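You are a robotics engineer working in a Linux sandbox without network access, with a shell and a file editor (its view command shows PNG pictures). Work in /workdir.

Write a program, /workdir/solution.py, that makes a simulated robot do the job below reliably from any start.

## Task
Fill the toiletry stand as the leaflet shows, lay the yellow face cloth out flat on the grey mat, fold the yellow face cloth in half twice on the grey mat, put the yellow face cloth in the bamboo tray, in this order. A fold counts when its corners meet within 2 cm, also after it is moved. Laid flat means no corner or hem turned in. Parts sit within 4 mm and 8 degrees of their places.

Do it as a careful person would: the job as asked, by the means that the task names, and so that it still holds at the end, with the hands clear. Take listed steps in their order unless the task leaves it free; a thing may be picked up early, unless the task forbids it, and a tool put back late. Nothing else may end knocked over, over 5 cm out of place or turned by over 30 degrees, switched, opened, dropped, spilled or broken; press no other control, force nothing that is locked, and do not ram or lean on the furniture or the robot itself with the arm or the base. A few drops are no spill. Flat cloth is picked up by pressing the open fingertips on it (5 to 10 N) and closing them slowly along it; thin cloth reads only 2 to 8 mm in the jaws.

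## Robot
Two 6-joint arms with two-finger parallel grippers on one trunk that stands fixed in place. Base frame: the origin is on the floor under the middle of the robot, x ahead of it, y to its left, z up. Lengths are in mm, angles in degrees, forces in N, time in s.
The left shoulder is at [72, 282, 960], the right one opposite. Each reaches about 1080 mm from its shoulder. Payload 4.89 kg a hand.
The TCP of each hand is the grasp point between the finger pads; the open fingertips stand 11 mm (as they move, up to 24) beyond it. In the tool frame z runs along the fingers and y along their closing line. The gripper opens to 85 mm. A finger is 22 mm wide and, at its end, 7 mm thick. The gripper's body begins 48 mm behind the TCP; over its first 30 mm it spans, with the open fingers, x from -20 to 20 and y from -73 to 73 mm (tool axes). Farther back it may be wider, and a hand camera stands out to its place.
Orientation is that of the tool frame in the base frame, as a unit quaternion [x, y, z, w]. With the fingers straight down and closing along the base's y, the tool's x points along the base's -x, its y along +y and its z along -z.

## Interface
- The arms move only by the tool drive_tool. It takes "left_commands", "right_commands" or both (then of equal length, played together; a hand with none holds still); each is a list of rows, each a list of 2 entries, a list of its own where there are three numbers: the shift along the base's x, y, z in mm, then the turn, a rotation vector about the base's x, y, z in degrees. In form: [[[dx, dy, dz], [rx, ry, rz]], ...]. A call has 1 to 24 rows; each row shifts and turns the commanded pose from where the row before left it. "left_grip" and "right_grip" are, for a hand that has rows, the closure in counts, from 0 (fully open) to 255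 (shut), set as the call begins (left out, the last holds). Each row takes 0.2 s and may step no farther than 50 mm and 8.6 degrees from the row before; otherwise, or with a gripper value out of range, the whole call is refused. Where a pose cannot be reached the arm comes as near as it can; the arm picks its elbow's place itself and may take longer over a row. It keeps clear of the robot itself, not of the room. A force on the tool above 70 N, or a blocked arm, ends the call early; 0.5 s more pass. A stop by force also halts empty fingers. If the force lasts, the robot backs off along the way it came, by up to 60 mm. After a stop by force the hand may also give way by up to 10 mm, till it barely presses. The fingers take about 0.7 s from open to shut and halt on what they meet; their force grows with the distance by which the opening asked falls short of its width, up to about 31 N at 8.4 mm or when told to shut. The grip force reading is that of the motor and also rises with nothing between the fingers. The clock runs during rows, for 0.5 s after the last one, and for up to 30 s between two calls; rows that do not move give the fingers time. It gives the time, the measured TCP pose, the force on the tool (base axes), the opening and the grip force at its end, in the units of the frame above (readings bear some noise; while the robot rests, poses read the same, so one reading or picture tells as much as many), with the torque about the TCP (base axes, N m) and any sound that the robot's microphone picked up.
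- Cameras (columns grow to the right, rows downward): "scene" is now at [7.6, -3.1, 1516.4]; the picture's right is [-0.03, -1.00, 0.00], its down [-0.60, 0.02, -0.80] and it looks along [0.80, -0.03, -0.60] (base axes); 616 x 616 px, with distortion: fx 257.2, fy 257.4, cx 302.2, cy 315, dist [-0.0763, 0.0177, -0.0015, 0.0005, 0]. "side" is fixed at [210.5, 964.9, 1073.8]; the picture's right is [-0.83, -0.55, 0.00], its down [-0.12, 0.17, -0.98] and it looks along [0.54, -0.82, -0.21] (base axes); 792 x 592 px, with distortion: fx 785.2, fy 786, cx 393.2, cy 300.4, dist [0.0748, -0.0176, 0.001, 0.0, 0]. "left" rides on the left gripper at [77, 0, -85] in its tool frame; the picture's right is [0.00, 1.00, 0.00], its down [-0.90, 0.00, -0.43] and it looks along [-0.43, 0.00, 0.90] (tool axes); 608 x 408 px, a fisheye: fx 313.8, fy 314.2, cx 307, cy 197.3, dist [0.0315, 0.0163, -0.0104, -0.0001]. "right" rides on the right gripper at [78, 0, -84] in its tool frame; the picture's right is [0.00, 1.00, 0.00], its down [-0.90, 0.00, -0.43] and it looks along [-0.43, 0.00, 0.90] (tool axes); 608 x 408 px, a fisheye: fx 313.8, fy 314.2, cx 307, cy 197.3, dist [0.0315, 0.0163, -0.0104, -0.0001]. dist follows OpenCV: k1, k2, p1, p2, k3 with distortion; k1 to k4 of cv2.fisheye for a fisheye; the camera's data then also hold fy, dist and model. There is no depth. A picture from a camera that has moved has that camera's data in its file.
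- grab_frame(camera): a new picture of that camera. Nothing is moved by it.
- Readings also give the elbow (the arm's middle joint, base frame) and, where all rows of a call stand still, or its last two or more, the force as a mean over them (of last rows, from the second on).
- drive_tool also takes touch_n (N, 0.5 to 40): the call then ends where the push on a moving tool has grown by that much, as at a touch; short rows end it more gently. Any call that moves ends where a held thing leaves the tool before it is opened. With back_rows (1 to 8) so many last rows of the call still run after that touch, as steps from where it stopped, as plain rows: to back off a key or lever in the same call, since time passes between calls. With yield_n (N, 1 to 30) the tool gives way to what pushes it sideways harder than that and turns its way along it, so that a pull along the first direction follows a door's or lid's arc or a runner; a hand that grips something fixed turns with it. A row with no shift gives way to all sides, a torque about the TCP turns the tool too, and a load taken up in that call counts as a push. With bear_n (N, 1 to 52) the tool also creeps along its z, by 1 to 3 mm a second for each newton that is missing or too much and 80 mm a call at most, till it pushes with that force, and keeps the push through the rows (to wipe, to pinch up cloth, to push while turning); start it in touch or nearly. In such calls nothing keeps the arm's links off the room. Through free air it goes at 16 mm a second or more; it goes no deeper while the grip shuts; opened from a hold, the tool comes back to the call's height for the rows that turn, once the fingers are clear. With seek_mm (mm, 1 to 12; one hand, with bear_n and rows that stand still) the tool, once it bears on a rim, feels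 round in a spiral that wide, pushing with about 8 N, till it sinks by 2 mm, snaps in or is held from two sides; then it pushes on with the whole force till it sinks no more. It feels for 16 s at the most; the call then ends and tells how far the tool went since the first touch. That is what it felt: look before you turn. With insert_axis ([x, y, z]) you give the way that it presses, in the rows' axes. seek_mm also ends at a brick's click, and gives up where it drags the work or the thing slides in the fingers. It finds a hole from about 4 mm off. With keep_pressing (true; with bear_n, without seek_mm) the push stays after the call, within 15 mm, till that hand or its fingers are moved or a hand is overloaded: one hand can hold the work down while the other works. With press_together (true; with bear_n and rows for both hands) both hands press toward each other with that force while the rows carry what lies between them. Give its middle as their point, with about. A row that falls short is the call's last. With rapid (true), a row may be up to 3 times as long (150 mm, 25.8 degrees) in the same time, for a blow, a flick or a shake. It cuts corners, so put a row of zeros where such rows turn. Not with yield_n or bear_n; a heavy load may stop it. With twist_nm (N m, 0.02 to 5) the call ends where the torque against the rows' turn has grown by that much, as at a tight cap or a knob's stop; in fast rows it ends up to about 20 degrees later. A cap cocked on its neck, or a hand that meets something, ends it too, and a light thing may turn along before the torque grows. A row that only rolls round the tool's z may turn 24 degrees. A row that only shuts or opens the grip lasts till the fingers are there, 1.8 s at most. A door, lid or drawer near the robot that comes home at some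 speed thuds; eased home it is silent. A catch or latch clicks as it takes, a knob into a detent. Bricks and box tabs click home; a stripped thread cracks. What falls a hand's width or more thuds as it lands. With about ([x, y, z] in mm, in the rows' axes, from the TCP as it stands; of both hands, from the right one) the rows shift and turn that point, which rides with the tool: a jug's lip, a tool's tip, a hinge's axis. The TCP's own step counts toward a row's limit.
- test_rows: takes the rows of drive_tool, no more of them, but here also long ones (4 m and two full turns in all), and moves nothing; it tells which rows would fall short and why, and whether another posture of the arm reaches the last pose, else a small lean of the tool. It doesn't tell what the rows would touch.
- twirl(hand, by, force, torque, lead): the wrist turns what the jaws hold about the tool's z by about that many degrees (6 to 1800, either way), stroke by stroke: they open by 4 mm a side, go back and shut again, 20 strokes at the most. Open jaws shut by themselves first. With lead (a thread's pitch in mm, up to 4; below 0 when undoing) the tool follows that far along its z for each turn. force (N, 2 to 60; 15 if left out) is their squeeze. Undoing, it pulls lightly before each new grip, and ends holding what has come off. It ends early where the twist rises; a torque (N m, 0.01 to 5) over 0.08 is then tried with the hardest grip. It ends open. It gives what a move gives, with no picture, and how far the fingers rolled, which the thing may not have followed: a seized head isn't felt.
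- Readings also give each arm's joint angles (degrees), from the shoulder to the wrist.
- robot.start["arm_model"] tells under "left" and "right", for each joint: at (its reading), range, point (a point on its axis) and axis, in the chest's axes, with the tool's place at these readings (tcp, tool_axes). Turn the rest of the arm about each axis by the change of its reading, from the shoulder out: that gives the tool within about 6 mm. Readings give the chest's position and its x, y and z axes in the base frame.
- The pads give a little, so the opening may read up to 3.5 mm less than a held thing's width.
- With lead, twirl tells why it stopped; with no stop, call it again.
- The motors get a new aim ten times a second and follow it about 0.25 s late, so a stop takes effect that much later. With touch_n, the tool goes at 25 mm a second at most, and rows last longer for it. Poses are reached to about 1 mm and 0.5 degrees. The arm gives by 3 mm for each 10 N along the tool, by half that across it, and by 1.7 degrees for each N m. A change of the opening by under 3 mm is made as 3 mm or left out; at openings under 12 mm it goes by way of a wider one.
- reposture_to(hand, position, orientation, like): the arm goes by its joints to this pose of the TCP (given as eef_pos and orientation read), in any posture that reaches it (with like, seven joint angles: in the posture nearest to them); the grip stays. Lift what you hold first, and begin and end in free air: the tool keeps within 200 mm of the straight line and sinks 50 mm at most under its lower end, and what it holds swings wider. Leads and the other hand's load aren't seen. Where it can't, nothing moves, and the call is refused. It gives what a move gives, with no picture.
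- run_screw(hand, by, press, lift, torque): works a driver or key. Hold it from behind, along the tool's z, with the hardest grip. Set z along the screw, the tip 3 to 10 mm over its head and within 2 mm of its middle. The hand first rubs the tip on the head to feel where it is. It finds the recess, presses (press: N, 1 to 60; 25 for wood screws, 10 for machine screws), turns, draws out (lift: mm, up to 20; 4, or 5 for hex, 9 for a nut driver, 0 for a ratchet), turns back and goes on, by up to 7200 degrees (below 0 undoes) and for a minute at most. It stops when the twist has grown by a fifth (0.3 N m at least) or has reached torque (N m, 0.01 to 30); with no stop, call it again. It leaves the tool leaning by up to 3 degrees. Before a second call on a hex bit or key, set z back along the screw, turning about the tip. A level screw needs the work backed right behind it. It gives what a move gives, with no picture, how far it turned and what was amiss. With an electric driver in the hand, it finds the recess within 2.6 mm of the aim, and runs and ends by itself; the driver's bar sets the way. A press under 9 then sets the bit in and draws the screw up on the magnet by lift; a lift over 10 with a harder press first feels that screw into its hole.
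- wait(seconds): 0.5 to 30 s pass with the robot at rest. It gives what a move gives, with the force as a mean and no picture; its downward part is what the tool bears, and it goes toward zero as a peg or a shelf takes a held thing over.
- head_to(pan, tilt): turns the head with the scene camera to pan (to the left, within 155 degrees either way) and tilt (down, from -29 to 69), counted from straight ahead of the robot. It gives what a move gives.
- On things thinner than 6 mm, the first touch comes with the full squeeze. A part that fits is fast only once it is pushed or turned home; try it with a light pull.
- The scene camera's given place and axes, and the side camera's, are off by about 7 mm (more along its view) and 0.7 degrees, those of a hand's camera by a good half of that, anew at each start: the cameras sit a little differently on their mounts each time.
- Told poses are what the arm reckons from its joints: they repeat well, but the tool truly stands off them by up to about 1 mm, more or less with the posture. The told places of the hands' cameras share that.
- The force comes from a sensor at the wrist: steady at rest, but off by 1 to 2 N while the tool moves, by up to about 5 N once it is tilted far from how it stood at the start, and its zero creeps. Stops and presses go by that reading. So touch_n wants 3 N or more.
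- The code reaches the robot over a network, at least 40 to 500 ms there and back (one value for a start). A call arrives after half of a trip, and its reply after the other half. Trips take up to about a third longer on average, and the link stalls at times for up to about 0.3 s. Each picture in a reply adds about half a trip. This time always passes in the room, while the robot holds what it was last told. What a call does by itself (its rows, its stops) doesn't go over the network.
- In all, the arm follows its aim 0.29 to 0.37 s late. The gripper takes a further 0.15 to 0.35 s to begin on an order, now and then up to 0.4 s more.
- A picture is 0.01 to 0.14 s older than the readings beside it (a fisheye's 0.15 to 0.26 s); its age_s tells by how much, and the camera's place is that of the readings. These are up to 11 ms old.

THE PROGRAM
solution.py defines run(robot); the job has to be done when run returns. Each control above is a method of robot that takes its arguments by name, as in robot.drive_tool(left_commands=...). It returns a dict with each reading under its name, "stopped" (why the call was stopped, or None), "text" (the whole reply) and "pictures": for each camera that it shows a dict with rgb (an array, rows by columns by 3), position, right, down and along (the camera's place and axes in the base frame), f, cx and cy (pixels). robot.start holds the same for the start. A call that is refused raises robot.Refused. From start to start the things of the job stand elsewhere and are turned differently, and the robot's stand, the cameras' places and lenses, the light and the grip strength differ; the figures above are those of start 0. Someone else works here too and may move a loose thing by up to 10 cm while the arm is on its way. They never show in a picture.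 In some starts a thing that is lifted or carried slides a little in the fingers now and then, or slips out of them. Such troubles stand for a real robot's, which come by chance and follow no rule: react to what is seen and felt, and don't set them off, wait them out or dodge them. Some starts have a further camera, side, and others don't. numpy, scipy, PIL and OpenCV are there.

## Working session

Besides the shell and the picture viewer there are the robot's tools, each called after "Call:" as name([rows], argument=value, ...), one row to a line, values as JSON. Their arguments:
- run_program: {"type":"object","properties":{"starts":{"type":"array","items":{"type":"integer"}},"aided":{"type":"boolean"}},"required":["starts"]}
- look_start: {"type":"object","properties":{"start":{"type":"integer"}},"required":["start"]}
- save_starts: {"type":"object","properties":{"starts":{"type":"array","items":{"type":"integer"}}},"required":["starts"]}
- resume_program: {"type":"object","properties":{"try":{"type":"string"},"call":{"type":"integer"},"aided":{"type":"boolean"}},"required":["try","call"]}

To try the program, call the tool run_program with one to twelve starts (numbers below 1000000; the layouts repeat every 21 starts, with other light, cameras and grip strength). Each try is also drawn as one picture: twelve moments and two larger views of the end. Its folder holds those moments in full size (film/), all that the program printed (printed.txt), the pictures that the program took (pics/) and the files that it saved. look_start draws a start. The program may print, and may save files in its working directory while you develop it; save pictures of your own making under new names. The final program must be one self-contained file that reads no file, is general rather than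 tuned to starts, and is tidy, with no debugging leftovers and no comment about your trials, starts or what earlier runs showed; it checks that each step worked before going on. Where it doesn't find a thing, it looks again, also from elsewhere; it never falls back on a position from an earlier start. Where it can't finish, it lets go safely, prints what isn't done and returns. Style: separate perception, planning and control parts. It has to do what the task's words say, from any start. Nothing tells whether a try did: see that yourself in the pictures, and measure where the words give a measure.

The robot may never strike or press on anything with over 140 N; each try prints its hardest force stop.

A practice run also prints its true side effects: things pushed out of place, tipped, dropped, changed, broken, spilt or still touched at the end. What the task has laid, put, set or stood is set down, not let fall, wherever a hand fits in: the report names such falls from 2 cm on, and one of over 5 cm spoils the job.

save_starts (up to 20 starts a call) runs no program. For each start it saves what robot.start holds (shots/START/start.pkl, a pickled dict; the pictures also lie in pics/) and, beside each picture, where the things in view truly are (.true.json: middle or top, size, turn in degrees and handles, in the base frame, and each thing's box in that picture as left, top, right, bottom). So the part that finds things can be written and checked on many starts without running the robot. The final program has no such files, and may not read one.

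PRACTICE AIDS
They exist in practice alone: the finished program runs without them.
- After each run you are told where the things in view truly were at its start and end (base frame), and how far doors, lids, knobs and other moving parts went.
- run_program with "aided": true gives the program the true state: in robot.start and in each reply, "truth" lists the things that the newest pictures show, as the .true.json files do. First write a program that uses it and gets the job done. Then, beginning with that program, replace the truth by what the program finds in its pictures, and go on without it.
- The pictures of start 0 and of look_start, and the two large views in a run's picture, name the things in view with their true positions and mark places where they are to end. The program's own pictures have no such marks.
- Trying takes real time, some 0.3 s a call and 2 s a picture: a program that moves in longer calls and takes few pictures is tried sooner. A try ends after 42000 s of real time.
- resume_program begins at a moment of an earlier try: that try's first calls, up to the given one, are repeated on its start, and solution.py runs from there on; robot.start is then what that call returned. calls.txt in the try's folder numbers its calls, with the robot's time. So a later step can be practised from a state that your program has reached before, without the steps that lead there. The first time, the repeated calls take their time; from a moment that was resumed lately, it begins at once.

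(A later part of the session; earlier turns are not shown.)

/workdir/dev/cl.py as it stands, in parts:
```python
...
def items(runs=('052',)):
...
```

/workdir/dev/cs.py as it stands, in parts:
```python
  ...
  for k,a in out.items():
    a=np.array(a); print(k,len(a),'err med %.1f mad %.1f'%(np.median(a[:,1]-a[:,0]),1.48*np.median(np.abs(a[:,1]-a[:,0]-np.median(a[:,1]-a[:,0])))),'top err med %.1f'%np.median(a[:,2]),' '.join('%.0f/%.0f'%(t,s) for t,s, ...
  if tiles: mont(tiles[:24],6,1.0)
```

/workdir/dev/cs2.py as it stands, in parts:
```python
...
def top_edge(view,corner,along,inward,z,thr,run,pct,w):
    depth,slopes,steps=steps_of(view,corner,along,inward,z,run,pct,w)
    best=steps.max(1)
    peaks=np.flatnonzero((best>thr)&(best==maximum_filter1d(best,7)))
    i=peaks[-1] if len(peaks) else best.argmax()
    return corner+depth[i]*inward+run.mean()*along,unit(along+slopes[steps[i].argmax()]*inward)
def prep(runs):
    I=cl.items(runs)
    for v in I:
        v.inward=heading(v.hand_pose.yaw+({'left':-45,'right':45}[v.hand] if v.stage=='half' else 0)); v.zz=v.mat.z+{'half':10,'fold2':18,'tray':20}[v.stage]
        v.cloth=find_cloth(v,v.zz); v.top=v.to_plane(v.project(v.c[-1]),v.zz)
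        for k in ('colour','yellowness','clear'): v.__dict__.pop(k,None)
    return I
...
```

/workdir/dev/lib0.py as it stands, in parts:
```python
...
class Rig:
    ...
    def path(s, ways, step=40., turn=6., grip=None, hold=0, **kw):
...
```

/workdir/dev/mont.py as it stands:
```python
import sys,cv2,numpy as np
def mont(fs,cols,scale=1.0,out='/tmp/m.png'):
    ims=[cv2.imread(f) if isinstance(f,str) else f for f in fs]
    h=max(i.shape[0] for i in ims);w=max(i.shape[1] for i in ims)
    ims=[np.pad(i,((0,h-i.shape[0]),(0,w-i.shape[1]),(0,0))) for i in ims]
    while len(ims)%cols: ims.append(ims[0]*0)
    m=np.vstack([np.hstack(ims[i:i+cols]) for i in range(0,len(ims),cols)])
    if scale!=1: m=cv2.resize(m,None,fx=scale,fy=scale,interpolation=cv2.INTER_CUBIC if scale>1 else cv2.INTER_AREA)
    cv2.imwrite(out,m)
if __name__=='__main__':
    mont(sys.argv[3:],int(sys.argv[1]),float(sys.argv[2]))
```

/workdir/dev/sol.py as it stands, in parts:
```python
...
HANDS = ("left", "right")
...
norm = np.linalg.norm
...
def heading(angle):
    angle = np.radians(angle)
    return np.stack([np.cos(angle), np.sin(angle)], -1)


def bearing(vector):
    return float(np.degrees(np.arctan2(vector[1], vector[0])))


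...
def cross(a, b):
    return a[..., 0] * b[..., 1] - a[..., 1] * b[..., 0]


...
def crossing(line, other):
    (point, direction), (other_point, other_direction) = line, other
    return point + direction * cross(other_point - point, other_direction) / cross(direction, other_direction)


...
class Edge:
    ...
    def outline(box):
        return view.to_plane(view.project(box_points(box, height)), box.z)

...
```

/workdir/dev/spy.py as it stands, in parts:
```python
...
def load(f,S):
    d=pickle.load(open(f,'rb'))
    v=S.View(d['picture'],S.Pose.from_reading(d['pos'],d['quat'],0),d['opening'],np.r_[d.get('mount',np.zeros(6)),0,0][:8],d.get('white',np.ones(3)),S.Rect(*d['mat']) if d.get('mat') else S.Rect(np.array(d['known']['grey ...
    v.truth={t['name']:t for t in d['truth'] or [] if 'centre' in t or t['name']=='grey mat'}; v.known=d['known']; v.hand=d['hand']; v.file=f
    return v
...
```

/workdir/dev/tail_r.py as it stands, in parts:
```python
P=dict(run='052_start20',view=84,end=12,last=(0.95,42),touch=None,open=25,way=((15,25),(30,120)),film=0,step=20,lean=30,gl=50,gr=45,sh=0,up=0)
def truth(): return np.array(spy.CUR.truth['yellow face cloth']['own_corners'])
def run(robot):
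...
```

```bash
cd /workdir/dev; cat > cs3.py <<'E'
from cs2 import *
import glob,spy
from mont import mont
def outer(v,eps,turn,reach):
    c=v.cloth; poly=cv2.approxPolyDP(c.outline.astype(np.float32),eps,True)[:,0]
    a,b=poly-np.roll(poly,1,0),np.roll(poly,-1,0)-poly
    t=np.degrees(np.arctan2(cross(a,b),(a*b).sum(1)))
    near=c.outline[norm(c.outline-v.origin[:2],axis=1)<50]; far=near[(near@v.inward).argmin()]
    return np.vstack([poly[(t>turn)&(norm(poly-v.origin[:2],axis=1)<reach)],far])
def outer2(v,k,turn,reach):
    c=v.cloth; o=c.outline
    a,b=o-np.roll(o,k,0),np.roll(o,-k,0)-o
    t=np.degrees(np.arctan2(cross(a,b),(a*b).sum(1)))
    near=c.outline[norm(c.outline-v.origin[:2],axis=1)<50]; far=near[(near@v.inward).argmin()]
    return np.vstack([o[(t>turn)&(t==maximum_filter1d(t,7,mode='wrap'))&(norm(o-v.origin[:2],axis=1)<reach)],far])
I=prep(['052'])
for v in I:
    sides=heading(bearing(v.inward)+np.array([-45,45]))
    v.seen=crossing(*(top_edge(v,v.origin[:2],a,b,v.zz,.03,np.arange(15,55,1.),30,3) for a,b in (sides,sides[::-1])))
    v.t=norm(v.c[:,None,:2]-v.c[:,:2],axis=2).max()
    if v.stage=='half':
        F=sorted(glob.glob(os.path.dirname(v.file)+'/v*.pkl')); 
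        for f in F[:F.index(v.file)][::-1]:
            k=pickle.load(open(f,'rb'))['known']['yellow face cloth']; c=np.array(k['own_corners'])
            if np.ptp(c[:,:2],axis=0).min()>250: break
        v.before=c[norm(c[:,:2]-v.c[0,:2],axis=1).argmin(),:2]
for h in HANDS:
    print(h,'lower moved',np.array([v.c[0,:2]-v.before for v in I if v.stage=='half' and v.hand==h]).round().astype(int).tolist())
for fn,a,turn in [(outer,1.5,40),(outer,2,45),(outer2,4,35),(outer2,4,45),(outer2,5,40),(outer2,3,35)]:
    out={}
    for v in I:
        P=np.vstack([fn(v,a,turn,50),v.seen]); v.P=P; v.s=norm(P[:,None]-P,axis=2).max(); out.setdefault(v.stage+v.hand*(v.stage=='half'),[]).append((v.t,v.s))
    print(fn.__name__,a,turn)
    for k,A in out.items():
        A=np.array(A); e=A[:,1]-A[:,0]; print('  ',k,'med %.1f mad %.1f'%(np.median(e),1.48*np.median(np.abs(e-np.median(e)))),' '.join('%.0f/%.0f'%(t,s) for t,s in sorted(A.tolist()) if abs(s-t)>4 and max(s,t)>16))
E
time python3 cs3.py
```

```text
left lower moved [[15, 1], [14, -1], [9, -2], [-22, -20], [15, 2], [14, 0], [14, 2], [11, 1], [12, -3], [8, -2], [12, 0], [14, 1], [15, 3], [12, 2], [11, 0], [9, -4], [10, -3], [14, 1], [14, 0], [12, 1], [15, 1], [10, -3], [12, 0], [12, 0], [6, -1], [17, 0], [13, -2], [12, -1], [14, 3], [10, -1], [8, -7], [12, 0], [13, -1], [13, -2], [12, 1], [10, 2], [14, 0], [10, 0], [12, 2], [8, -5], [6, -3]]
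right lower moved [[12, 2], [14, 0], [7, 1], [10, 2], [10, 3], [9, 2], [10, 4], [7, 0], [15, -1], [10, 1], [6, 2], [14, 1], [9, 2], [11, 3], [13, -2], [10, -1], [10, -2], [9, 2], [10, 0], [9, 4], [8, 2], [16, -1], [3, 3], [13, 1], [11, 0], [10, -1], [8, 0], [8, 3], [-1, 5], [10, 0], [10, -3], [15, -1], [8, 1], [17, -3], [11, 1], [7, -2], [10, 2], [8, 2], [10, 2], [9, -1], [10, 0]]
outer 1.5 40
   halfleft med 0.4 mad 2.9 16/24 18/23
   halfright med -3.4 mad 3.9 
   fold2 med -1.2 mad 2.4 18/4
   tray med 0.4 mad 2.4 17/12 20/25 21/11 42/47
outer 2 45
   halfleft med 0.4 mad 2.9 16/24 18/23
   halfright med -3.9 mad 3.3 
   fold2 med -1.5 mad 2.4 18/4 18/14
   tray med 0.3 mad 2.1 17/12 21/11 42/47
outer2 4 35
   halfleft med 0.3 mad 2.5 16/22 18/23
   halfright med -3.7 mad 4.4 
   fold2 med -0.8 mad 1.9 
   tray med 0.4 mad 2.4 17/12 20/25
outer2 4 45
   halfleft med 0.2 mad 2.5 16/22 18/23
   halfright med -3.7 mad 4.2 
   fold2 med -1.5 mad 2.3 18/4 18/14
   tray med -0.1 mad 2.6 17/12 20/15 21/11
outer2 5 40
   halfleft med 0.3 mad 2.8 16/22 18/22
   halfright med -3.4 mad 4.7 
   fold2 med -1.2 mad 2.1 
   tray med 0.3 mad 1.9 17/12
outer2 3 35
   halfleft med 0.5 mad 2.0 16/22 18/23
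   halfright med -3.7 mad 4.4 
   fold2 med -1.3 mad 2.3 
   tray med 0.4 mad 1.9 17/12 20/24
real	0m25.391s
user	0m22.122s
sys	0m2.502s
```

```bash
cd /workdir/dev; cp -r src src_bak4; cat ed.py; cat src/26_judge.py | head -5; grep -n "T bamboo\|T toiletry" ../runs/052_start*/log.txt | head -20
```

```text
def sub(f,a,b):
    s=open('/workdir/dev/src/'+f).read(); assert s.count(a)==1,(f,a,s.count(a)); open('/workdir/dev/src/'+f,'w').write(s.replace(a,b))
def cut(f,a,b,new):
    s=open('/workdir/dev/src/'+f).read(); i=s.index(a); j=s.index(b,i) if b else len(s); open('/workdir/dev/src/'+f,'w').write(s[:i]+new+s[j:])


def judge_flat(cloth, mat):
    """Whether the cloth lies on the mat with no corner or hem turned in."""
    return bool(cloth.is_whole and np.abs(cloth.sides - CLOTH_SIDE - 2).max() < 9 and cloth.bluntness < 9
../runs/052_start52/log.txt:574:      T bamboo tray [713.0, -290.0, 753.0] tilt 0
```

```bash
cd /workdir/runs/052_start15; grep -n "plan_first_fold" log.txt | cut -c1-260; awk '/plan_first_fold/{c++; if(c==1||c==2) n=12} n>0{print; n--}' log.txt | cut -c1-250
```

```text
138:   > plan_first_fold (Pinch({left:Pose([954.7 128.3 775.1] y90 l[ 6. -2.]), right:Pose([ 954.4 -125.3  775.1] y90 l[6. 2.])}, 42.00, (16.00), (0.00, 0.00, 0.00)), {left:(Pose([944.9 127.8 795.2] y90 l[ 4. -1.]), Pose([914.8 126.5 835.3] y90 l[0. 0.]), Pose
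592:   > plan_first_fold (Pinch({left:Pose([964.2 124.5 775. ] y92 l[ 8. -3.]), right:Pose([ 970.2 -130.9  774.9] y92 l[9. 3.])}, 42.00, (16.00), (0.00, 0.00, 0.00)), {left:(Pose([954.3 123.6 795.1] y92 l[ 6. -2.]), Pose([924.3 121.  835.3] y92 l[ 1. -0.]), Po
672:   > plan_first_fold (Pinch({left:Pose([967.2 127.  774.9] y90 l[ 9. -3.]), right:Pose([ 967.5 -129.6  775. ] y90 l[9. 3.])}, 42.00, (16.00), (0.00, 0.00, 0.00)), {left:(Pose([957.3 126.4 795.1] y90 l[ 7. -2.]), Pose([927.2 124.7 835.2] y90 l[ 1. -0.]), Po
722:   > plan_first_fold (Pinch({left:Pose([967.5 125.7 774.9] y91 l[ 9. -3.]), right:Pose([ 968.2 -128.5  774.9] y91 l[9. 3.])}, 42.00, (16.00), (0.00, 0.00, 0.00)), {left:(Pose([957.3 125.  795.1] y91 l[ 7. -2.]), Pose([926.6 122.9 835.2] y91 l[ 1. -0.]), Po
804:   > plan_first_fold (Pinch({left:Pose([966.8 127.3 775. ] y91 l[ 9. -3.]), right:Pose([ 965.8 -128.7  775. ] y91 l[8. 3.])}, 42.00, (16.00), (0.00, 0.00, 0.00)), {left:(Pose([956.7 126.6 795.1] y91 l[ 7. -2.]), Pose([926.1 124.4 835.3] y91 l[ 1. -0.]), Po
856:   > plan_first_fold (Pinch({left:Pose([966.  129.1 775. ] y91 l[ 9. -3.]), right:Pose([ 967.6 -126.9  774.9] y91 l[9. 3.])}, 42.00, (16.00), (0.00, 0.00, 0.00)), {left:(Pose([956.1 128.4 795.1] y91 l[ 6. -2.]), Pose([925.9 126.4 835.3] y91 l[ 1. -0.]), Po
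939:   > plan_first_fold (Pinch({left:Pose([963.1 129.4 775. ] y91 l[ 8. -3.]), right:Pose([ 968.5 -128.8  774.9] y91 l[9. 3.])}, 42.00, (16.00), (0.00, 0.00, 0.00)), {left:(Pose([953.2 128.7 795.1] y91 l[ 6. -2.]), Pose([923.2 126.6 835.3] y91 l[ 0. -0.]), Po
   > plan_first_fold (Pinch({left:Pose([954.7 128.3 775.1] y90 l[ 6. -2.]), right:Pose([ 954.4 -125.3  775.1] y90 l[6. 2.])}, 42.00, (16.00), (0.00, 0.00, 0.00)), {left:(Pose([944.9 127.8 795.2] y90 l[ 4. -1.]), Pose([914.8 126.5 835.3] y90 l[0. 0.])
[85] pinch t=190 L[954.  128.6 820.8] y90 l[ 6 -2] F[0 0 0] w42.0 g0 R[ 954.1 -125.5  821. ] y90 l[6 2] F[0 0 0] w42.0 g0
[86] look left pinch
   > judge_unmoved True
[87] pinch t=193 L[954.7 128.6 774.4] y90 l[ 6 -2] F[0 0 0] w42.0 g0 R[ 953.7 -125.6  774.8] y90 l[6 2] F[0 0 0] w42.0 g0 touch_n=7.0
[88] pinch t=194 L[954.9 128.5 770.4] y90 l[ 6 -2] F[-1  0  8] w42.4 g1 R[ 954.4 -125.6  771. ] y90 l[6 2] F[0 0 6] w42.0 g1 bear_n=7.0
[89] pinch t=196 L[955.  128.2 771. ] y90 l[ 6 -2] F[-3  1  6] w14.4 g2 R[ 954.6 -125.1  772.3] y90 l[6 2] F[-2  0  6] w16.3 g2 bear_n=7.0
      C [[708, 149, 746], [964, 144, 745], [968, -139, 744], [704, -140, 747]] 0.97 761
[90] pinch t=198 L[955.8 128.2 771. ] y90 l[ 6 -2] F[2 0 6] w4.0 g44 R[ 956.1 -124.9  772.7] y90 l[7 2] F[2 0 7] w4.0 g44
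      C [[710, 149, 746], [960, 144, 746], [961, -140, 744], [705, -140, 748]] 0.95 760
[91] pinch t=200 L[955.  128.4 780.7] y90 l[ 6 -2] F[ 0  0 -1] w4.0 g43 R[ 954.5 -125.1  781.5] y90 l[6 2] F[ 0  0 -1] w4.0 g44
      C [[710, 149, 746], [959, 144, 755], [959, -140, 752], [705, -140, 747]] 0.94 769
   > plan_first_fold (Pinch({left:Pose([964.2 124.5 775. ] y92 l[ 8. -3.]), right:Pose([ 970.2 -130.9  774.9] y92 l[9. 3.])}, 42.00, (16.00), (0.00, 0.00, 0.00)), {left:(Pose([954.3 123.6 795.1] y92 l[ 6. -2.]), Pose([924.3 121.  835.3] y92 l[ 1. -0.
[320] pinch t=770 L[963.9 124.2 820.6] y92 l[ 9 -3] F[0 0 0] w42.4 g0 R[ 969.6 -131.7  820.1] y92 l[10  3] F[0 0 0] w41.6 g0
[321] look left pinch
   > judge_unmoved True
[322] pinch t=773 L[964.  124.1 774.6] y92 l[ 8 -3] F[0 0 1] w42.4 g0 R[ 970.2 -130.6  775.4] y92 l[9 3] F[0 0 1] w41.6 g0 touch_n=7.0
[323] pinch t=774 L[964.4 123.9 771.6] y92 l[ 8 -3] F[-1  0  5] w42.8 g1 R[ 971.  -130.4  772.4] y92 l[9 3] F[-2  0  7] w42.0 g2 bear_n=7.0
[324] pinch t=776 L[964.  123.6 771.7] y92 l[ 8 -3] F[-3  0  6] w16.0 g1 R[ 971.5 -130.1  772.2] y92 l[9 3] F[-3 -1  6] w16.3 g2 bear_n=7.0
      C [[1001, 136, 746], [1001, -140, 746], [716, -152, 746], [714, 137, 746]] 0.99 752
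[325] pinch t=778 L[964.2 123.3 770.4] y92 l[ 8 -3] F[-3  0  4] w0.0 g36 R[ 971.4 -129.9  770.8] y92 l[10  3] F[-3  0  6] w0.0 g36
      C [[1008, 134, 746], [1003, -140, 746], [722, -150, 746], [723, 138, 746]] 0.99 752
[326] pinch t=779 L[964.9 124.  782.2] y92 l[ 8 -3] F[ 0  0 -1] w0.0 g35 R[ 971.8 -130.2  781.4] y92 l[10  3] F[0 1 0] w0.0 g35 STOP row 4 (right hand): the held thing left the tool
      C [[1009, 134, 746], [1008, -139, 746], [722, -150, 746], [723, 138, 746]] 0.99 752
```

```bash
cd /workdir/runs/052_start15; sed -n 575,740p log.txt | grep -v "^      C" | cut -c1-200 | grep -v "plan_hem\|stand_aside" | head -120
```

```text
   > plan_stretching ({left:(Pose([723.8 110.3 856.3] y95 l[0. 0.]), Pose([719.  117.9 986.3] y93 l[0. 0.]), Pose([ 684.3  125.3 1076.3] y90 l[0. 0.]), Pose([ 632.3  125.3 1060.3] y90 l[0. 0.])), righ
[313] lead t=750 L[ 631.7  125.  1060.7] y90 l[0 0] F[1 0 0] w5.5 g7 R[ 632.5 -125.5 1060.4] y90 l[0 0] F[1 0 0] w4.0 g44
[314] stretch t=751 L[ 631.5  127.8 1060.8] y90 l[0 0] F[ 0 -3  0] w5.5 g8 R[ 632.6 -127.8 1060.4] y90 l[0 0] F[1 3 0] w4.0 g44 touch_n=3
   > plan_stretching ({left:(Pose([631.5 127.8 856.3] y90 l[0. 0.]), Pose([672.9 127.6 986.3] y90 l[0. 0.]), Pose([ 684.3  127.4 1076.3] y90 l[0. 0.]), Pose([ 632.3  127.5 1060.3] y90 l[0. 0.])), righ
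[315] lead t=756 L[945.8 128.1 782.6] y90 l[ 4 -1] F[-1 -3  1] w5.5 g9 R[ 945.1 -128.5  783. ] y90 l[4 1] F[-1  3  1] w4.0 g43
[316] release t=758 L[946.8 129.1 782.1] y90 l[ 4 -1] F[-1  0  0] w39.5 g0 R[ 945.1 -129.7  782.2] y90 l[4 1] F[0 0 0] w40.1 g0
[317] release t=760 L[942.7 130.7 901.7] y90 l[ 6 -2] F[0 0 0] w39.5 g0 R[ 941.9 -130.3  902.1] y90 l[6 1] F[0 0 0] w40.1 g0
[318] locate_cloth t=764 L[ 723.9    9.1 1118.8] y0 l[6 0] F[0 0 0] w84.7 g0 R[ 633.5 -430.7 1043.1] y0 l[0 0] F[1 0 0] w85.1 g0
[319] look left locate_cloth
   > find_cloth Cloth([285.2 285.7] b4.2 w3.7 whole=True [[987, 140], [702, 131], [709, -155], [994, -145]])
   > judge_flat True
   > plan_first_fold (Pinch({left:Pose([964.2 124.5 775. ] y92 l[ 8. -3.]), right:Pose([ 970.2 -130.9  774.9] y92 l[9. 3.])}, 42.00, (16.00), (0.00, 0.00, 0.00)), {left:(Pose([954.3 123.6 795.1] y92 l
[320] pinch t=770 L[963.9 124.2 820.6] y92 l[ 9 -3] F[0 0 0] w42.4 g0 R[ 969.6 -131.7  820.1] y92 l[10  3] F[0 0 0] w41.6 g0
[321] look left pinch
   > judge_unmoved True
[322] pinch t=773 L[964.  124.1 774.6] y92 l[ 8 -3] F[0 0 1] w42.4 g0 R[ 970.2 -130.6  775.4] y92 l[9 3] F[0 0 1] w41.6 g0 touch_n=7.0
[323] pinch t=774 L[964.4 123.9 771.6] y92 l[ 8 -3] F[-1  0  5] w42.8 g1 R[ 971.  -130.4  772.4] y92 l[9 3] F[-2  0  7] w42.0 g2 bear_n=7.0
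[324] pinch t=776 L[964.  123.6 771.7] y92 l[ 8 -3] F[-3  0  6] w16.0 g1 R[ 971.5 -130.1  772.2] y92 l[9 3] F[-3 -1  6] w16.3 g2 bear_n=7.0
[325] pinch t=778 L[964.2 123.3 770.4] y92 l[ 8 -3] F[-3  0  4] w0.0 g36 R[ 971.4 -129.9  770.8] y92 l[10  3] F[-3  0  6] w0.0 g36
[326] pinch t=779 L[964.9 124.  782.2] y92 l[ 8 -3] F[ 0  0 -1] w0.0 g35 R[ 971.8 -130.2  781.4] y92 l[10  3] F[0 1 0] w0.0 g35 STOP row 4 (right hand): the held thing left the tool
[327] release t=780 L[964.9 124.  782.6] y92 l[ 8 -3] F[ 0  0 -1] w40.1 g0 R[ 971.7 -130.2  781.9] y92 l[10  3] F[ 0  0 -1] w40.1 g0
[328] release t=783 L[956.4 127.5 901.7] y92 l[ 9 -3] F[0 0 0] w40.1 g0 R[ 961.3 -133.1  901.1] y92 l[10  3] F[0 0 0] w40.1 g0
[329] locate_cloth t=787 L[ 724.3    9.7 1119.7] y-0 l[6 0] F[0 0 0] w85.1 g0 R[ 633.5 -429.7 1043.6] y0 l[0 0] F[1 0 0] w85.1 g0
[330] look left locate_cloth
   > find_cloth Cloth([284.9 283.8] b6.0 w8.7 whole=True [[1005, 139], [724, 137], [721, -148], [1009, -143]])
   > judge_flat False
   > plan_corner_pair Pinch({left:Pose([743.8 122.1 775.3] y90 l[ 0. -0.]), right:Pose([ 744.4 -133.3  775.3] y90 l[-0.  0.])}, 42.00, (16.00), (0.00, 0.00, 0.00))
[331] pinch t=792 L[744.  121.7 819.8] y90 l[0 0] F[0 0 0] w42.4 g0 R[ 743.8 -133.6  820.2] y90 l[0 0] F[1 0 0] w42.4 g0
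[332] look left pinch
   > judge_unmoved True
[333] pinch t=795 L[744.  121.3 776.2] y90 l[0 0] F[ 0 -1  0] w42.4 g0 R[ 745.3 -133.5  775. ] y90 l[0 0] F[1 0 0] w42.4 g0 touch_n=7.0
[334] pinch t=796 L[743.8 121.3 769. ] y90 l[0 0] F[0 0 3] w42.4 g0 R[ 745.4 -133.3  769.2] y90 l[0 0] F[-1  0  6] w42.4 g0 bear_n=7.0
[335] pinch t=798 L[744.  121.4 768.3] y90 l[0 0] F[-2  1  7] w42.4 g1 R[ 745.5 -133.3  769.1] y90 l[0 0] F[-1 -1  7] w42.4 g0 bear_n=7.0
[336] pinch t=800 L[743.9 121.  770.7] y90 l[0 0] F[ 0 -2  6] w16.0 g1 R[ 745.5 -132.8  771.7] y90 l[0 0] F[-1  1  8] w14.8 g4 bear_n=7.0
[337] pinch t=802 L[743.8 120.8 770.6] y90 l[0 0] F[-2 -2  6] w4.0 g44 R[ 745.5 -132.7  772.2] y90 l[0 0] F[-1  2  8] w4.0 g44
[338] pinch t=804 L[743.8 120.6 781.6] y90 l[0 0] F[-1 -2  0] w4.0 g43 R[ 745.3 -133.6  782. ] y90 l[0 0] F[1 2 0] w4.0 g42
   > plan_stretching ({left:(Pose([743.8 120.6 856.3] y90 l[0. 0.]), Pose([729.1 123.6 986.3] y90 l[0. 0.]), Pose([ 684.3  126.7 1076.3] y90 l[0. 0.]), Pose([ 632.3  126.7 1060.3] y90 l[0. 0.])), righ
[339] lead t=808 L[ 631.6  127.4 1060.3] y90 l[0 0] F[ 0 -3  0] w4.0 g44 R[ 632.2 -127.3 1060.7] y90 l[0 0] F[1 2 0] w4.0 g44
[340] stretch t=808 L[ 631.8  127.9 1060.1] y90 l[0 0] F[ 0 -3  0] w4.0 g44 R[ 631.8 -127.4 1060.7] y90 l[0 0] F[1 3 0] w4.0 g44 touch_n=3
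   > plan_stretching ({left:(Pose([631.8 127.8 856.3] y90 l[0. 0.]), Pose([673.1 127.5 986.3] y90 l[0. 0.]), Pose([ 684.3  127.3 1076.3] y90 l[0. 0.]), Pose([ 632.3  127.3 1060.3] y90 l[0. 0.])), righ
[341] lead t=813 L[945.  127.5 783.3] y90 l[ 3 -1] F[-1 -4  2] w4.0 g44 R[ 945.8 -128.8  783.7] y90 l[4 1] F[0 3 3] w4.0 g44
[342] release t=815 L[945.4 127.  782.8] y90 l[ 3 -1] F[0 0 1] w40.1 g0 R[ 946.1 -128.7  783.4] y90 l[4 1] F[0 0 0] w40.1 g0
[343] release t=817 L[942.8 129.5 901.7] y90 l[ 7 -2] F[-1  0  0] w40.1 g0 R[ 942.6 -130.7  901.7] y90 l[6 2] F[0 1 0] w40.1 g0
[344] locate_cloth t=822 L[ 724.6    9.9 1119.1] y-0 l[6 0] F[-1  0  0] w84.7 g0 R[ 634.3 -431.  1042.8] y-0 l[0 0] F[1 0 0] w85.1 g0
[345] look left locate_cloth
   > find_cloth Cloth([250.6 281.1] b5.0 w12.3 whole=True [[959, 138], [704, 130], [725, -156], [971, -138]])
   > judge_flat False
   > plan_corner_pair Pinch({left:Pose([726.6 114.4 775.3] y94 l[ 0. -0.]), right:Pose([ 743.  -137.4  775.3] y94 l[-0.  0.])}, 42.00, (16.00), (0.00, 0.00, 0.00))
[346] pinch t=827 L[726.  114.9 820.4] y94 l[0 0] F[0 0 1] w42.0 g0 R[ 743.2 -137.1  820.6] y94 l[0 0] F[1 0 0] w42.0 g0
[347] look left pinch
   > judge_unmoved True
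[348] pinch t=830 L[726.7 114.7 775. ] y94 l[0 0] F[-1 -1  1] w42.0 g0 R[ 743.2 -137.1  775.2] y93 l[0 0] F[1 0 0] w42.0 g0 touch_n=7.0
[349] pinch t=831 L[726.8 114.8 768.7] y94 l[0 0] F[-1  0  4] w42.0 g0 R[ 743.2 -137.2  769.1] y93 l[0 0] F[0 0 4] w42.0 g0 bear_n=7.0
[350] pinch t=832 L[726.8 114.8 768.3] y94 l[0 0] F[-1  0  7] w42.0 g1 R[ 743.3 -137.2  768.8] y93 l[0 0] F[0 0 6] w42.0 g0 bear_n=7.0
[351] pinch t=835 L[727.4 114.4 770.9] y94 l[0 0] F[-2  0  8] w16.0 g3 R[ 744.4 -136.7  771.1] y93 l[0 0] F[1 0 7] w16.0 g3 bear_n=7.0
[352] pinch t=837 L[727.1 114.8 771.3] y94 l[0 0] F[-2  0  8] w4.0 g44 R[ 743.7 -136.5  770.9] y94 l[0 0] F[0 0 7] w4.0 g44
[353] pinch t=839 L[727.1 114.8 781. ] y94 l[0 0] F[0 0 0] w4.0 g44 R[ 743.4 -136.3  781.6] y94 l[0 0] F[1 0 0] w4.0 g44
   > plan_stretching ({left:(Pose([727.2 114.7 856.3] y94 l[0. 0.]), Pose([720.7 120.1 986.3] y92 l[0. 0.]), Pose([ 684.3  125.4 1076.3] y90 l[0. 0.]), Pose([ 632.3  125.4 1060.3] y90 l[0. 0.])), righ
[354] lead t=842 L[ 631.6  125.3 1060.5] y90 l[0 0] F[0 0 0] w4.0 g44 R[ 631.9 -126.4 1060.4] y90 l[0 0] F[1 0 0] w4.0 g44
[355] stretch t=843 L[ 631.6  127.8 1060.7] y90 l[0 0] F[ 0 -3  0] w4.0 g44 R[ 632.2 -128.8 1059.9] y90 l[0 0] F[0 3 0] w4.0 g44 touch_n=3
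   > plan_stretching ({left:(Pose([631.5 127.7 856.3] y90 l[0. 0.]), Pose([672.9 127.8 986.3] y90 l[0. 0.]), Pose([ 684.3  127.9 1076.3] y90 l[0. 0.]), Pose([ 632.3  127.9 1060.3] y90 l[0. 0.])), righ
[356] lead t=848 L[945.4 128.2 783.3] y90 l[ 3 -1] F[-2 -3  2] w4.0 g44 R[ 945.  -129.   782.9] y90 l[3 1] F[-1  3  1] w4.0 g44
[357] release t=850 L[946.5 128.4 782.2] y90 l[ 4 -1] F[-1 -1  0] w40.1 g0 R[ 945.5 -129.1  782.1] y90 l[4 1] F[0 0 0] w40.1 g0
[358] release t=852 L[942.3 129.6 901.9] y90 l[ 6 -2] F[-1  0  0] w40.1 g0 R[ 941.8 -130.1  901.7] y90 l[6 2] F[0 1 0] w40.1 g0
[359] locate_cloth t=856 L[ 723.4   10.6 1119.2] y0 l[6 0] F[-1  0  0] w85.1 g0 R[ 633.2 -430.4 1043.7] y-0 l[0 0] F[ 1  0 -1] w85.1 g0
[360] look left locate_cloth
   > find_cloth Cloth([287.2 285.5] b5.9 w4.4 whole=True [[991, 142], [705, 141], [702, -143], [991, -144]])
   > judge_flat True
   > plan_first_fold (Pinch({left:Pose([967.2 127.  774.9] y90 l[ 9. -3.]), right:Pose([ 967.5 -129.6  775. ] y90 l[9. 3.])}, 42.00, (16.00), (0.00, 0.00, 0.00)), {left:(Pose([957.3 126.4 795.1] y90 l
[361] pinch t=862 L[966.8 126.8 818.9] y90 l[ 9 -3] F[0 0 1] w42.4 g0 R[ 967.7 -129.4  820.8] y90 l[9 3] F[1 0 0] w41.6 g0
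[362] look left pinch
   > judge_unmoved True
[363] pinch t=865 L[966.7 127.  774.7] y90 l[ 9 -3] F[0 0 0] w42.4 g0 R[ 967.6 -129.8  774.5] y90 l[9 3] F[0 1 1] w41.6 g0 touch_n=7.0
[364] pinch t=866 L[967.4 126.7 771.6] y90 l[ 9 -3] F[-2  0  7] w42.8 g1 R[ 968.2 -129.5  772.3] y90 l[9 3] F[-2  0  7] w42.0 g2 bear_n=7.0
[365] pinch t=868 L[967.3 126.3 771.7] y90 l[ 9 -3] F[-4  0  6] w16.0 g1 R[ 968.5 -128.4  772.5] y90 l[9 3] F[1 3 5] w16.0 g0 bear_n=7.0
[366] pinch t=870 L[968.  126.  770.3] y90 l[ 9 -3] F[-2 -2  5] w0.0 g33 R[ 969.  -129.2  773.1] y90 l[9 3] F[2 2 4] w2.9 g40
[367] pinch t=871 L[967.8 126.8 782. ] y90 l[ 9 -3] F[-1 -1  0] w0.0 g32 R[ 968.3 -129.7  784.4] y90 l[9 3] F[ 0  0 -1] w2.5 g40
[368] release t=873 L[967.8 126.8 782. ] y90 l[ 9 -3] F[0 0 0] w40.1 g0 R[ 968.3 -129.7  784.5] y90 l[9 3] F[0 0 0] w40.5 g0
[369] release t=875 L[958.9 129.3 902. ] y90 l[ 9 -3] F[0 0 0] w40.1 g0 R[ 958.9 -132.2  904.3] y90 l[10  3] F[1 1 0] w40.5 g0
[370] locate_cloth t=879 L[ 725.1   10.1 1118.8] y-0 l[6 0] F[-1  0  0] w85.1 g0 R[ 634.1 -430.3 1042.9] y-0 l[0 0] F[1 0 0] w85.1 g0
[371] look left locate_cloth
   > find_cloth Cloth([274.9 286.5] b9.7 w7.6 whole=True [[1009, 134], [727, 143], [719, -143], [986, -153]])
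   > judge_flat False
   > plan_corner_pair Pinch({left:Pose([748.  128.2 775.3] y89 l[-0. -0.]), right:Pose([ 742.4 -127.1  775.3] y89 l[0. 0.])}, 42.00, (16.00), (0.00, 0.00, 0.00))
[372] pinch t=884 L[748.2 128.2 820.9] y89 l[0 0] F[0 0 1] w42.4 g0 R[ 742.2 -127.4  820.4] y89 l[0 0] F[1 0 0] w42.4 g0
[373] look left pinch
   > judge_unmoved True
[374] pinch t=887 L[748.2 128.3 774.4] y89 l[0 0] F[-1  0  0] w42.4 g0 R[ 742.1 -127.1  775.7] y89 l[0 0] F[1 0 0] w42.4 g0 touch_n=7.0
[375] pinch t=888 L[748.3 128.2 768.3] y89 l[0 0] F[-1  0  6] w42.4 g1 R[ 742.2 -127.1  768.9] y89 l[0 0] F[0 0 5] w42.4 g0 bear_n=7.0
[376] pinch t=890 L[748.8 127.9 771. ] y89 l[0 0] F[-1  0  6] w15.2 g2 R[ 742.4 -127.1  771.5] y89 l[0 0] F[0 2 6] w16.3 g2 bear_n=7.0
[377] pinch t=896 L[748.8 127.8 770.8] y89 l[0 0] F[-1  0  6] w5.5 g8 R[ 742.4 -126.8  772. ] y89 l[0 0] F[0 2 8] w7.6 g4
[378] pinch t=898 L[748.5 128.1 780.8] y89 l[0 0] F[0 0 0] w5.5 g7 R[ 742.1 -127.3  781.8] y89 l[0 0] F[ 1  0 -1] w4.0 g41
   > plan_stretching ({left:(Pose([748.5 128.  856.3] y89 l[0. 0.]), Pose([731.4 127.7 986.3] y90 l[0. 0.]), Pose([ 684.3  127.3 1076.3] y91 l[0. 0.]), Pose([ 632.3  127.4 1060.3] y91 l[0. 0.])), righ
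[379] lead t=902 L[ 631.7  127.1 1060.7] y90 l[0 0] F[0 0 0] w5.5 g7 R[ 632.3 -127.8 1060. ] y90 l[0 0] F[1 0 0] w4.0 g41
[380] stretch t=903 L[ 631.6  127.7 1060.6] y90 l[0 0] F[ 0 -1  0] w5.5 g7 R[ 632.3 -128.8 1059.7] y90 l[0 0] F[ 1  1 -1] w4.0 g42 touch_n=3
   > plan_stretching ({left:(Pose([631.5 127.7 856.3] y90 l[0. 0.]), Pose([672.9 127.9 986.3] y90 l[0. 0.]), Pose([ 684.3  128.  1076.3] y90 l[0. 0.]), Pose([ 632.3  128.  1060.3] y90 l[0. 0.])), righ
[381] lead t=908 L[945.7 129.1 782.8] y90 l[ 4 -1] F[-1 -1  0] w5.5 g8 R[ 945.2 -129.5  783.5] y90 l[4 1] F[-1  1  3] w4.0 g42
[382] release t=909 L[945.7 129.1 782.8] y90 l[ 4 -1] F[0 0 0] w40.5 g0 R[ 945.7 -129.4  782.5] y90 l[4 2] F[1 0 0] w40.1 g0
[383] release t=911 L[942.6 129.8 901.7] y90 l[ 6 -2] F[-1  0  0] w40.5 g0 R[ 941.7 -131.3  902.4] y90 l[6 2] F[ 1  0 -1] w40.1 g0
[384] locate_cloth t=915 L[ 723.7   11.  1118.9] y0 l[6 0] F[ 0 -1  0] w85.1 g0 R[ 634.6 -430.3 1043. ] y0 l[0 0] F[2 0 0] w85.1 g0
[385] look left locate_cloth
   > find_cloth Cloth([288.1 284.8] b4.2 w4.9 whole=True [[991, 141], [701, 137], [706, -149], [992, -143]])
   > judge_flat True
   > plan_first_fold (Pinch({left:Pose([967.5 125.7 774.9] y91 l[ 9. -3.]), right:Pose([ 968.2 -128.5  774.9] y91 l[9. 3.])}, 42.00, (16.00), (0.00, 0.00, 0.00)), {left:(Pose([957.3 125.  795.1] y91 l
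[386] pinch t=921 L[966.9 125.8 820.3] y91 l[ 9 -3] F[0 0 1] w42.0 g0 R[ 969.4 -127.4  820.4] y91 l[9 3] F[1 0 0] w42.0 g0
[387] look left pinch
   > judge_unmoved True
[388] pinch t=924 L[967.7 126.  776. ] y91 l[ 9 -3] F[0 0 0] w42.0 g0 R[ 968.  -128.7  775.2] y91 l[9 3] F[0 0 0] w42.0 g0 touch_n=7.0
[389] pinch t=925 L[969.  125.5 772. ] y91 l[ 9 -3] F[-2  1  5] w42.4 g1 R[ 968.7 -128.5  772.2] y91 l[9 3] F[-2  0  7] w42.4 g2 bear_n=7.0
[390] pinch t=928 L[968.3 125.1 771.7] y91 l[ 9 -3] F[-4  0  7] w14.1 g2 R[ 968.5 -128.2  772.2] y91 l[9 3] F[-2  0  7] w16.0 g1 bear_n=7.0
[391] pinch t=933 L[969.8 125.2 771.3] y91 l[ 9 -3] F[1 0 6] w3.6 g13 R[ 968.7 -128.   770.8] y91 l[9 3] F[-2  0  5] w0.0 g36
[392] pinch t=935 L[969.1 125.4 782.1] y91 l[ 9 -3] F[-1 -1  0] w3.2 g12 R[ 969.6 -128.   782.3] y91 l[9 3] F[1 0 0] w0.0 g36
[393] release t=936 L[969.  125.2 782.1] y91 l[ 9 -3] F[0 0 0] w40.1 g0 R[ 969.6 -128.   782.4] y91 l[9 3] F[ 1  0 -1] w40.1 g0
[394] release t=938 L[959.8 128.5 901.4] y91 l[10 -3] F[0 0 0] w40.1 g0 R[ 960.6 -131.8  901.9] y91 l[10  3] F[1 0 0] w40.1 g0
[395] locate_cloth t=943 L[ 724.     9.4 1119.2] y0 l[6 0] F[0 0 0] w85.1 g0 R[ 633.3 -429.1 1043.7] y0 l[0 0] F[2 1 0] w84.7 g0
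[396] look left locate_cloth
   > find_cloth Cloth([279.1 286.8] b4.5 w6.5 whole=True [[998, 146], [723, 138], [729, -149], [1012, -141]])
```

```bash
cd /workdir/runs/052_start52; sed -n 545,590p log.txt | cut -c1-210
```

```text
[305] look right pick_folded
   > find_cloth Cloth([138.1 143.2] b5.0 w15.1 whole=True [[751, -4], [647, 76], [566, -49], [688, -126]])
   > judge_folded True
   > plan_edge_grip None
[306] locate_cloth t=728 L[ 674.7   59.4 1118.6] y0 l[6 0] F[0 0 0] w85.2 g0 R[ 584.7 -380.6 1043.1] y-0 l[0 0] F[0 0 0] w85.2 g0
[307] look left locate_cloth
   > find_cloth Cloth([137.  145.1] b4.3 w13.4 whole=True [[753, -7], [647, 77], [567, -50], [683, -128]])
   > judge_flat False
   > plan_corner_pair None
[308] stand_aside t=732 L[ 584.6  479.7 1042.8] y0 l[0 0] F[0 1 0] w85.2 g0
[309] pinch t=736 R[651.   52.9 822.2] y-33 l[0 0] F[0 0 0] w41.6 g0
[310] look right pinch
   > judge_unmoved True
[311] pinch t=739 R[651.  52. 778.] y-33 l[0 0] F[0 1 3] w41.6 g0 touch_n=7.0
      C [[569, -50, 754], [577, -45, 749], [584, -42, 744], [575, -30, 768]] 0.25 804
[312] pinch t=741 R[651.   52.  776.4] y-33 l[0 0] F[0 1 5] w42.0 g0 bear_n=7.0
[313] pinch t=742 R[651.5  53.2 778.4] y-33 l[0 0] F[0 3 8] w17.2 g7 bear_n=7.0
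      C [[568, -43, 754], [577, -45, 750], [584, -42, 744], [581, -1, 768]] 0.24 798
[314] pinch t=744 R[650.2  52.7 780.7] y-33 l[0 0] F[-3  1 12] w8.0 g31
      C [[568, -43, 754], [577, -45, 750], [584, -42, 744], [584, 6, 770]] 0.23 797
[315] pinch t=746 R[651.1  51.5 788.8] y-33 l[0 0] F[0 0 0] w6.8 g28
      C [[568, -42, 754], [577, -45, 750], [584, -42, 744], [585, 7, 772]] 0.23 795
   > plan_unfurling ((Pose([ 657.3   57.4 1006.2] y-25 l[0. 0.]), Pose([ 686.9   85.9 1166.1] y12 l[3. 2.]), Pose([ 767.   163.4 1148. ] y117 l[19. 16.])), (Pose([ 751.2   82.7 1020.2] y117 l[0. 0.]), Pose([715
[316] lead t=751 R[ 741.5  138.8 1154.5] y85 l[14 12] F[ 0  1 -2] w6.4 g27
      C [[748, 121, 1003], [732, 131, 1001], [724, 125, 993], [780, 129, 1053]] 0.12 1149
[317] lead t=753 R[ 766.   162.5 1149.1] y117 l[20 16] F[-2  0 -1] w6.4 g26
      C [[812, 156, 999], [789, 154, 994], [790, 142, 988], [826, 189, 1056]] 0.12 1141
[318] lead t=758 R[ 684.4 -168.2  820. ] y118 l[0 0] F[1 0 0] w5.6 g25
      C [[766, -86, 747], [743, -71, 747], [728, -95, 746], [757, -140, 749]] 0.27 810
      T bamboo tray [713.0, -290.0, 753.0] tilt 0
[319] unfurl t=762 L[ 674.5   59.3 1118.3] y0 l[6 0] F[0 0 1] w85.2 g0
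      C [[766, -86, 747], [743, -71, 747], [728, -95, 746], [756, -140, 746]] 0.27 810
[320] look left unfurl
   > find_cloth Cloth([131.1 116.5] b8.4 w34.9 whole=True [[748, -78], [660, -18], [591, -99], [710, -199]])
   > plan_second_tip None
[321] release t=764 L[ 674.5   59.4 1118.3] y0 l[6 0] F[0 0 0] w40.0 g0
[322] release t=766 L[ 668.    59.4 1238.6] y0 l[6 0] F[0 1 0] w40.0 g0
[323] stand_aside t=770 L[ 584.8  479.6 1042.5] y-0 l[0 0] F[1 0 1] w40.0 g0
[324] give_up_hold t=776 R[ 821.5   69.  1143.9] y118 l[16 11] F[-1  1 -2] w5.6 g24
      C [[861, 58, 988], [843, 61, 985], [855, 53, 984], [874, 83, 1043]] 0.12 1135
[325] give_up_hold t=780 R[684.5 -49.7 800.1] y118 l[0 0] F[0 1 2] w5.2 g22
      C [[754, -16, 746], [731, -18, 749], [713, -56, 746], [766, -5, 772]] 0.2 799
[326] release t=781 R[685.1 -49.3 798.7] y118 l[0 0] F[0 1 0] w40.0 g0
      C [[754, -16, 746], [731, -18, 749], [713, -56, 746], [767, -4, 770]] 0.21 804
[327] release t=784 R[684.9 -49.4 918.9] y118 l[0 0] F[0 0 0] w40.0 g0
      C [[754, -16, 746], [731, -18, 749], [713, -56, 746], [769, -2, 769]] 0.22 806
```

```bash
cd /workdir/runs/052_start52; ls | grep -v pkl | head; grep -n "find_tray" log.txt | cut -c1-120 | sed -n 1,30p | awk '{print $1,$4,$5,$6,$7,$8}' | tr '\n' ';'; echo; grep -i -c "" printed.txt; cat > /workdir/dev/pn.py <<'E'
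"""pinch outcome by lean"""
import re,sys,glob,numpy as np
R=[]
for f in glob.glob('/workdir/runs/05[0-2]_*/log.txt')+[g for r in sys.argv[1:] for g in glob.glob(f'/workdir/runs/{r}_*/log.txt')]:
    L=[l for l in open(f) if l.startswith('[')]
    for i,l in enumerate(L[:-2]):
        if '] pinch' in l and 'bear_n' in l and 'bear_n' not in L[i+1] and '] pinch' in L[i+2]:
            for m in re.finditer(r'([LR])\[[^\]]*\] y(-?\d+) l\[\s*(-?\d+)\s+(-?\d+)\] F\[[^\]]*\] w([\d.]+)',L[i+2]):
                y=np.radians(int(m[2])); lean=np.array([int(m[3]),int(m[4])]); R.append((abs(lean@[np.cos(y),np.sin(y)]),abs(lean@[-np.sin(y),np.cos(y)]),float(m[5])))
R=np.array(R)
for a,b in((0,3),(3,8),(8,13),(13,17),(17,30)):
    print('side',a,b,[ '%d/%d'%((R[k,2]>1.5).sum(),k.sum()) for c,d in((0,2),(2,5),(5,7.5),(7.5,10.5),(10.5,40)) for k in [(R[:,0]>=a)&(R[:,0]<b)&(R[:,1]>=c)&(R[:,1]<d)]])
E
python3 /workdir/dev/pn.py
```

```text
calls.txt
film
film.png
log.txt
pics
printed.txt
solution.py
47: Rect([ 715.5 -251.8], -4.20, [195.;246: Rect([ 715.3 -251.6], -4.28, [195.;269: Rect([ 715.1 -251.6], -4.13, [195.;486: Rect([ 715.4 -251.7], -4.26, [195.;501: Rect([ 715.2 -251.6], -4.26, [195.;515: Rect([ 715.1 -251.8], -4.27, [195.;529: Rect([ 715.2 -251.5], -4.22, [195.;543: Rect([ 715.6 -251.7], -4.25, [195.;755: Rect([ 713.5 -289.8], -5.54, [195.;769: Rect([ 714. -289.9], -5.45, [195.;783: Rect([ 713.6 -289.6], -5.44, [195.;798: Rect([ 713.9 -290. ], -5.55,;813: Rect([ 713.5 -289.9], -5.46, [195.;1071: Rect([ 713.3 -289.8], -5.48, [195.;1094: Rect([ 713.9 -290.1], -5.42, [195.;
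0
side 0 3 ['972/990', '2/2', '2/2', '90/96', '0/0']
side 3 8 ['16/16', '0/0', '0/0', '5/8', '0/0']
side 8 13 ['32/32', '0/0', '0/0', '0/0', '0/0']
side 13 17 ['12/12', '0/0', '0/0', '0/0', '0/0']
side 17 30 ['8/8', '0/0', '0/0', '0/0', '0/0']
```

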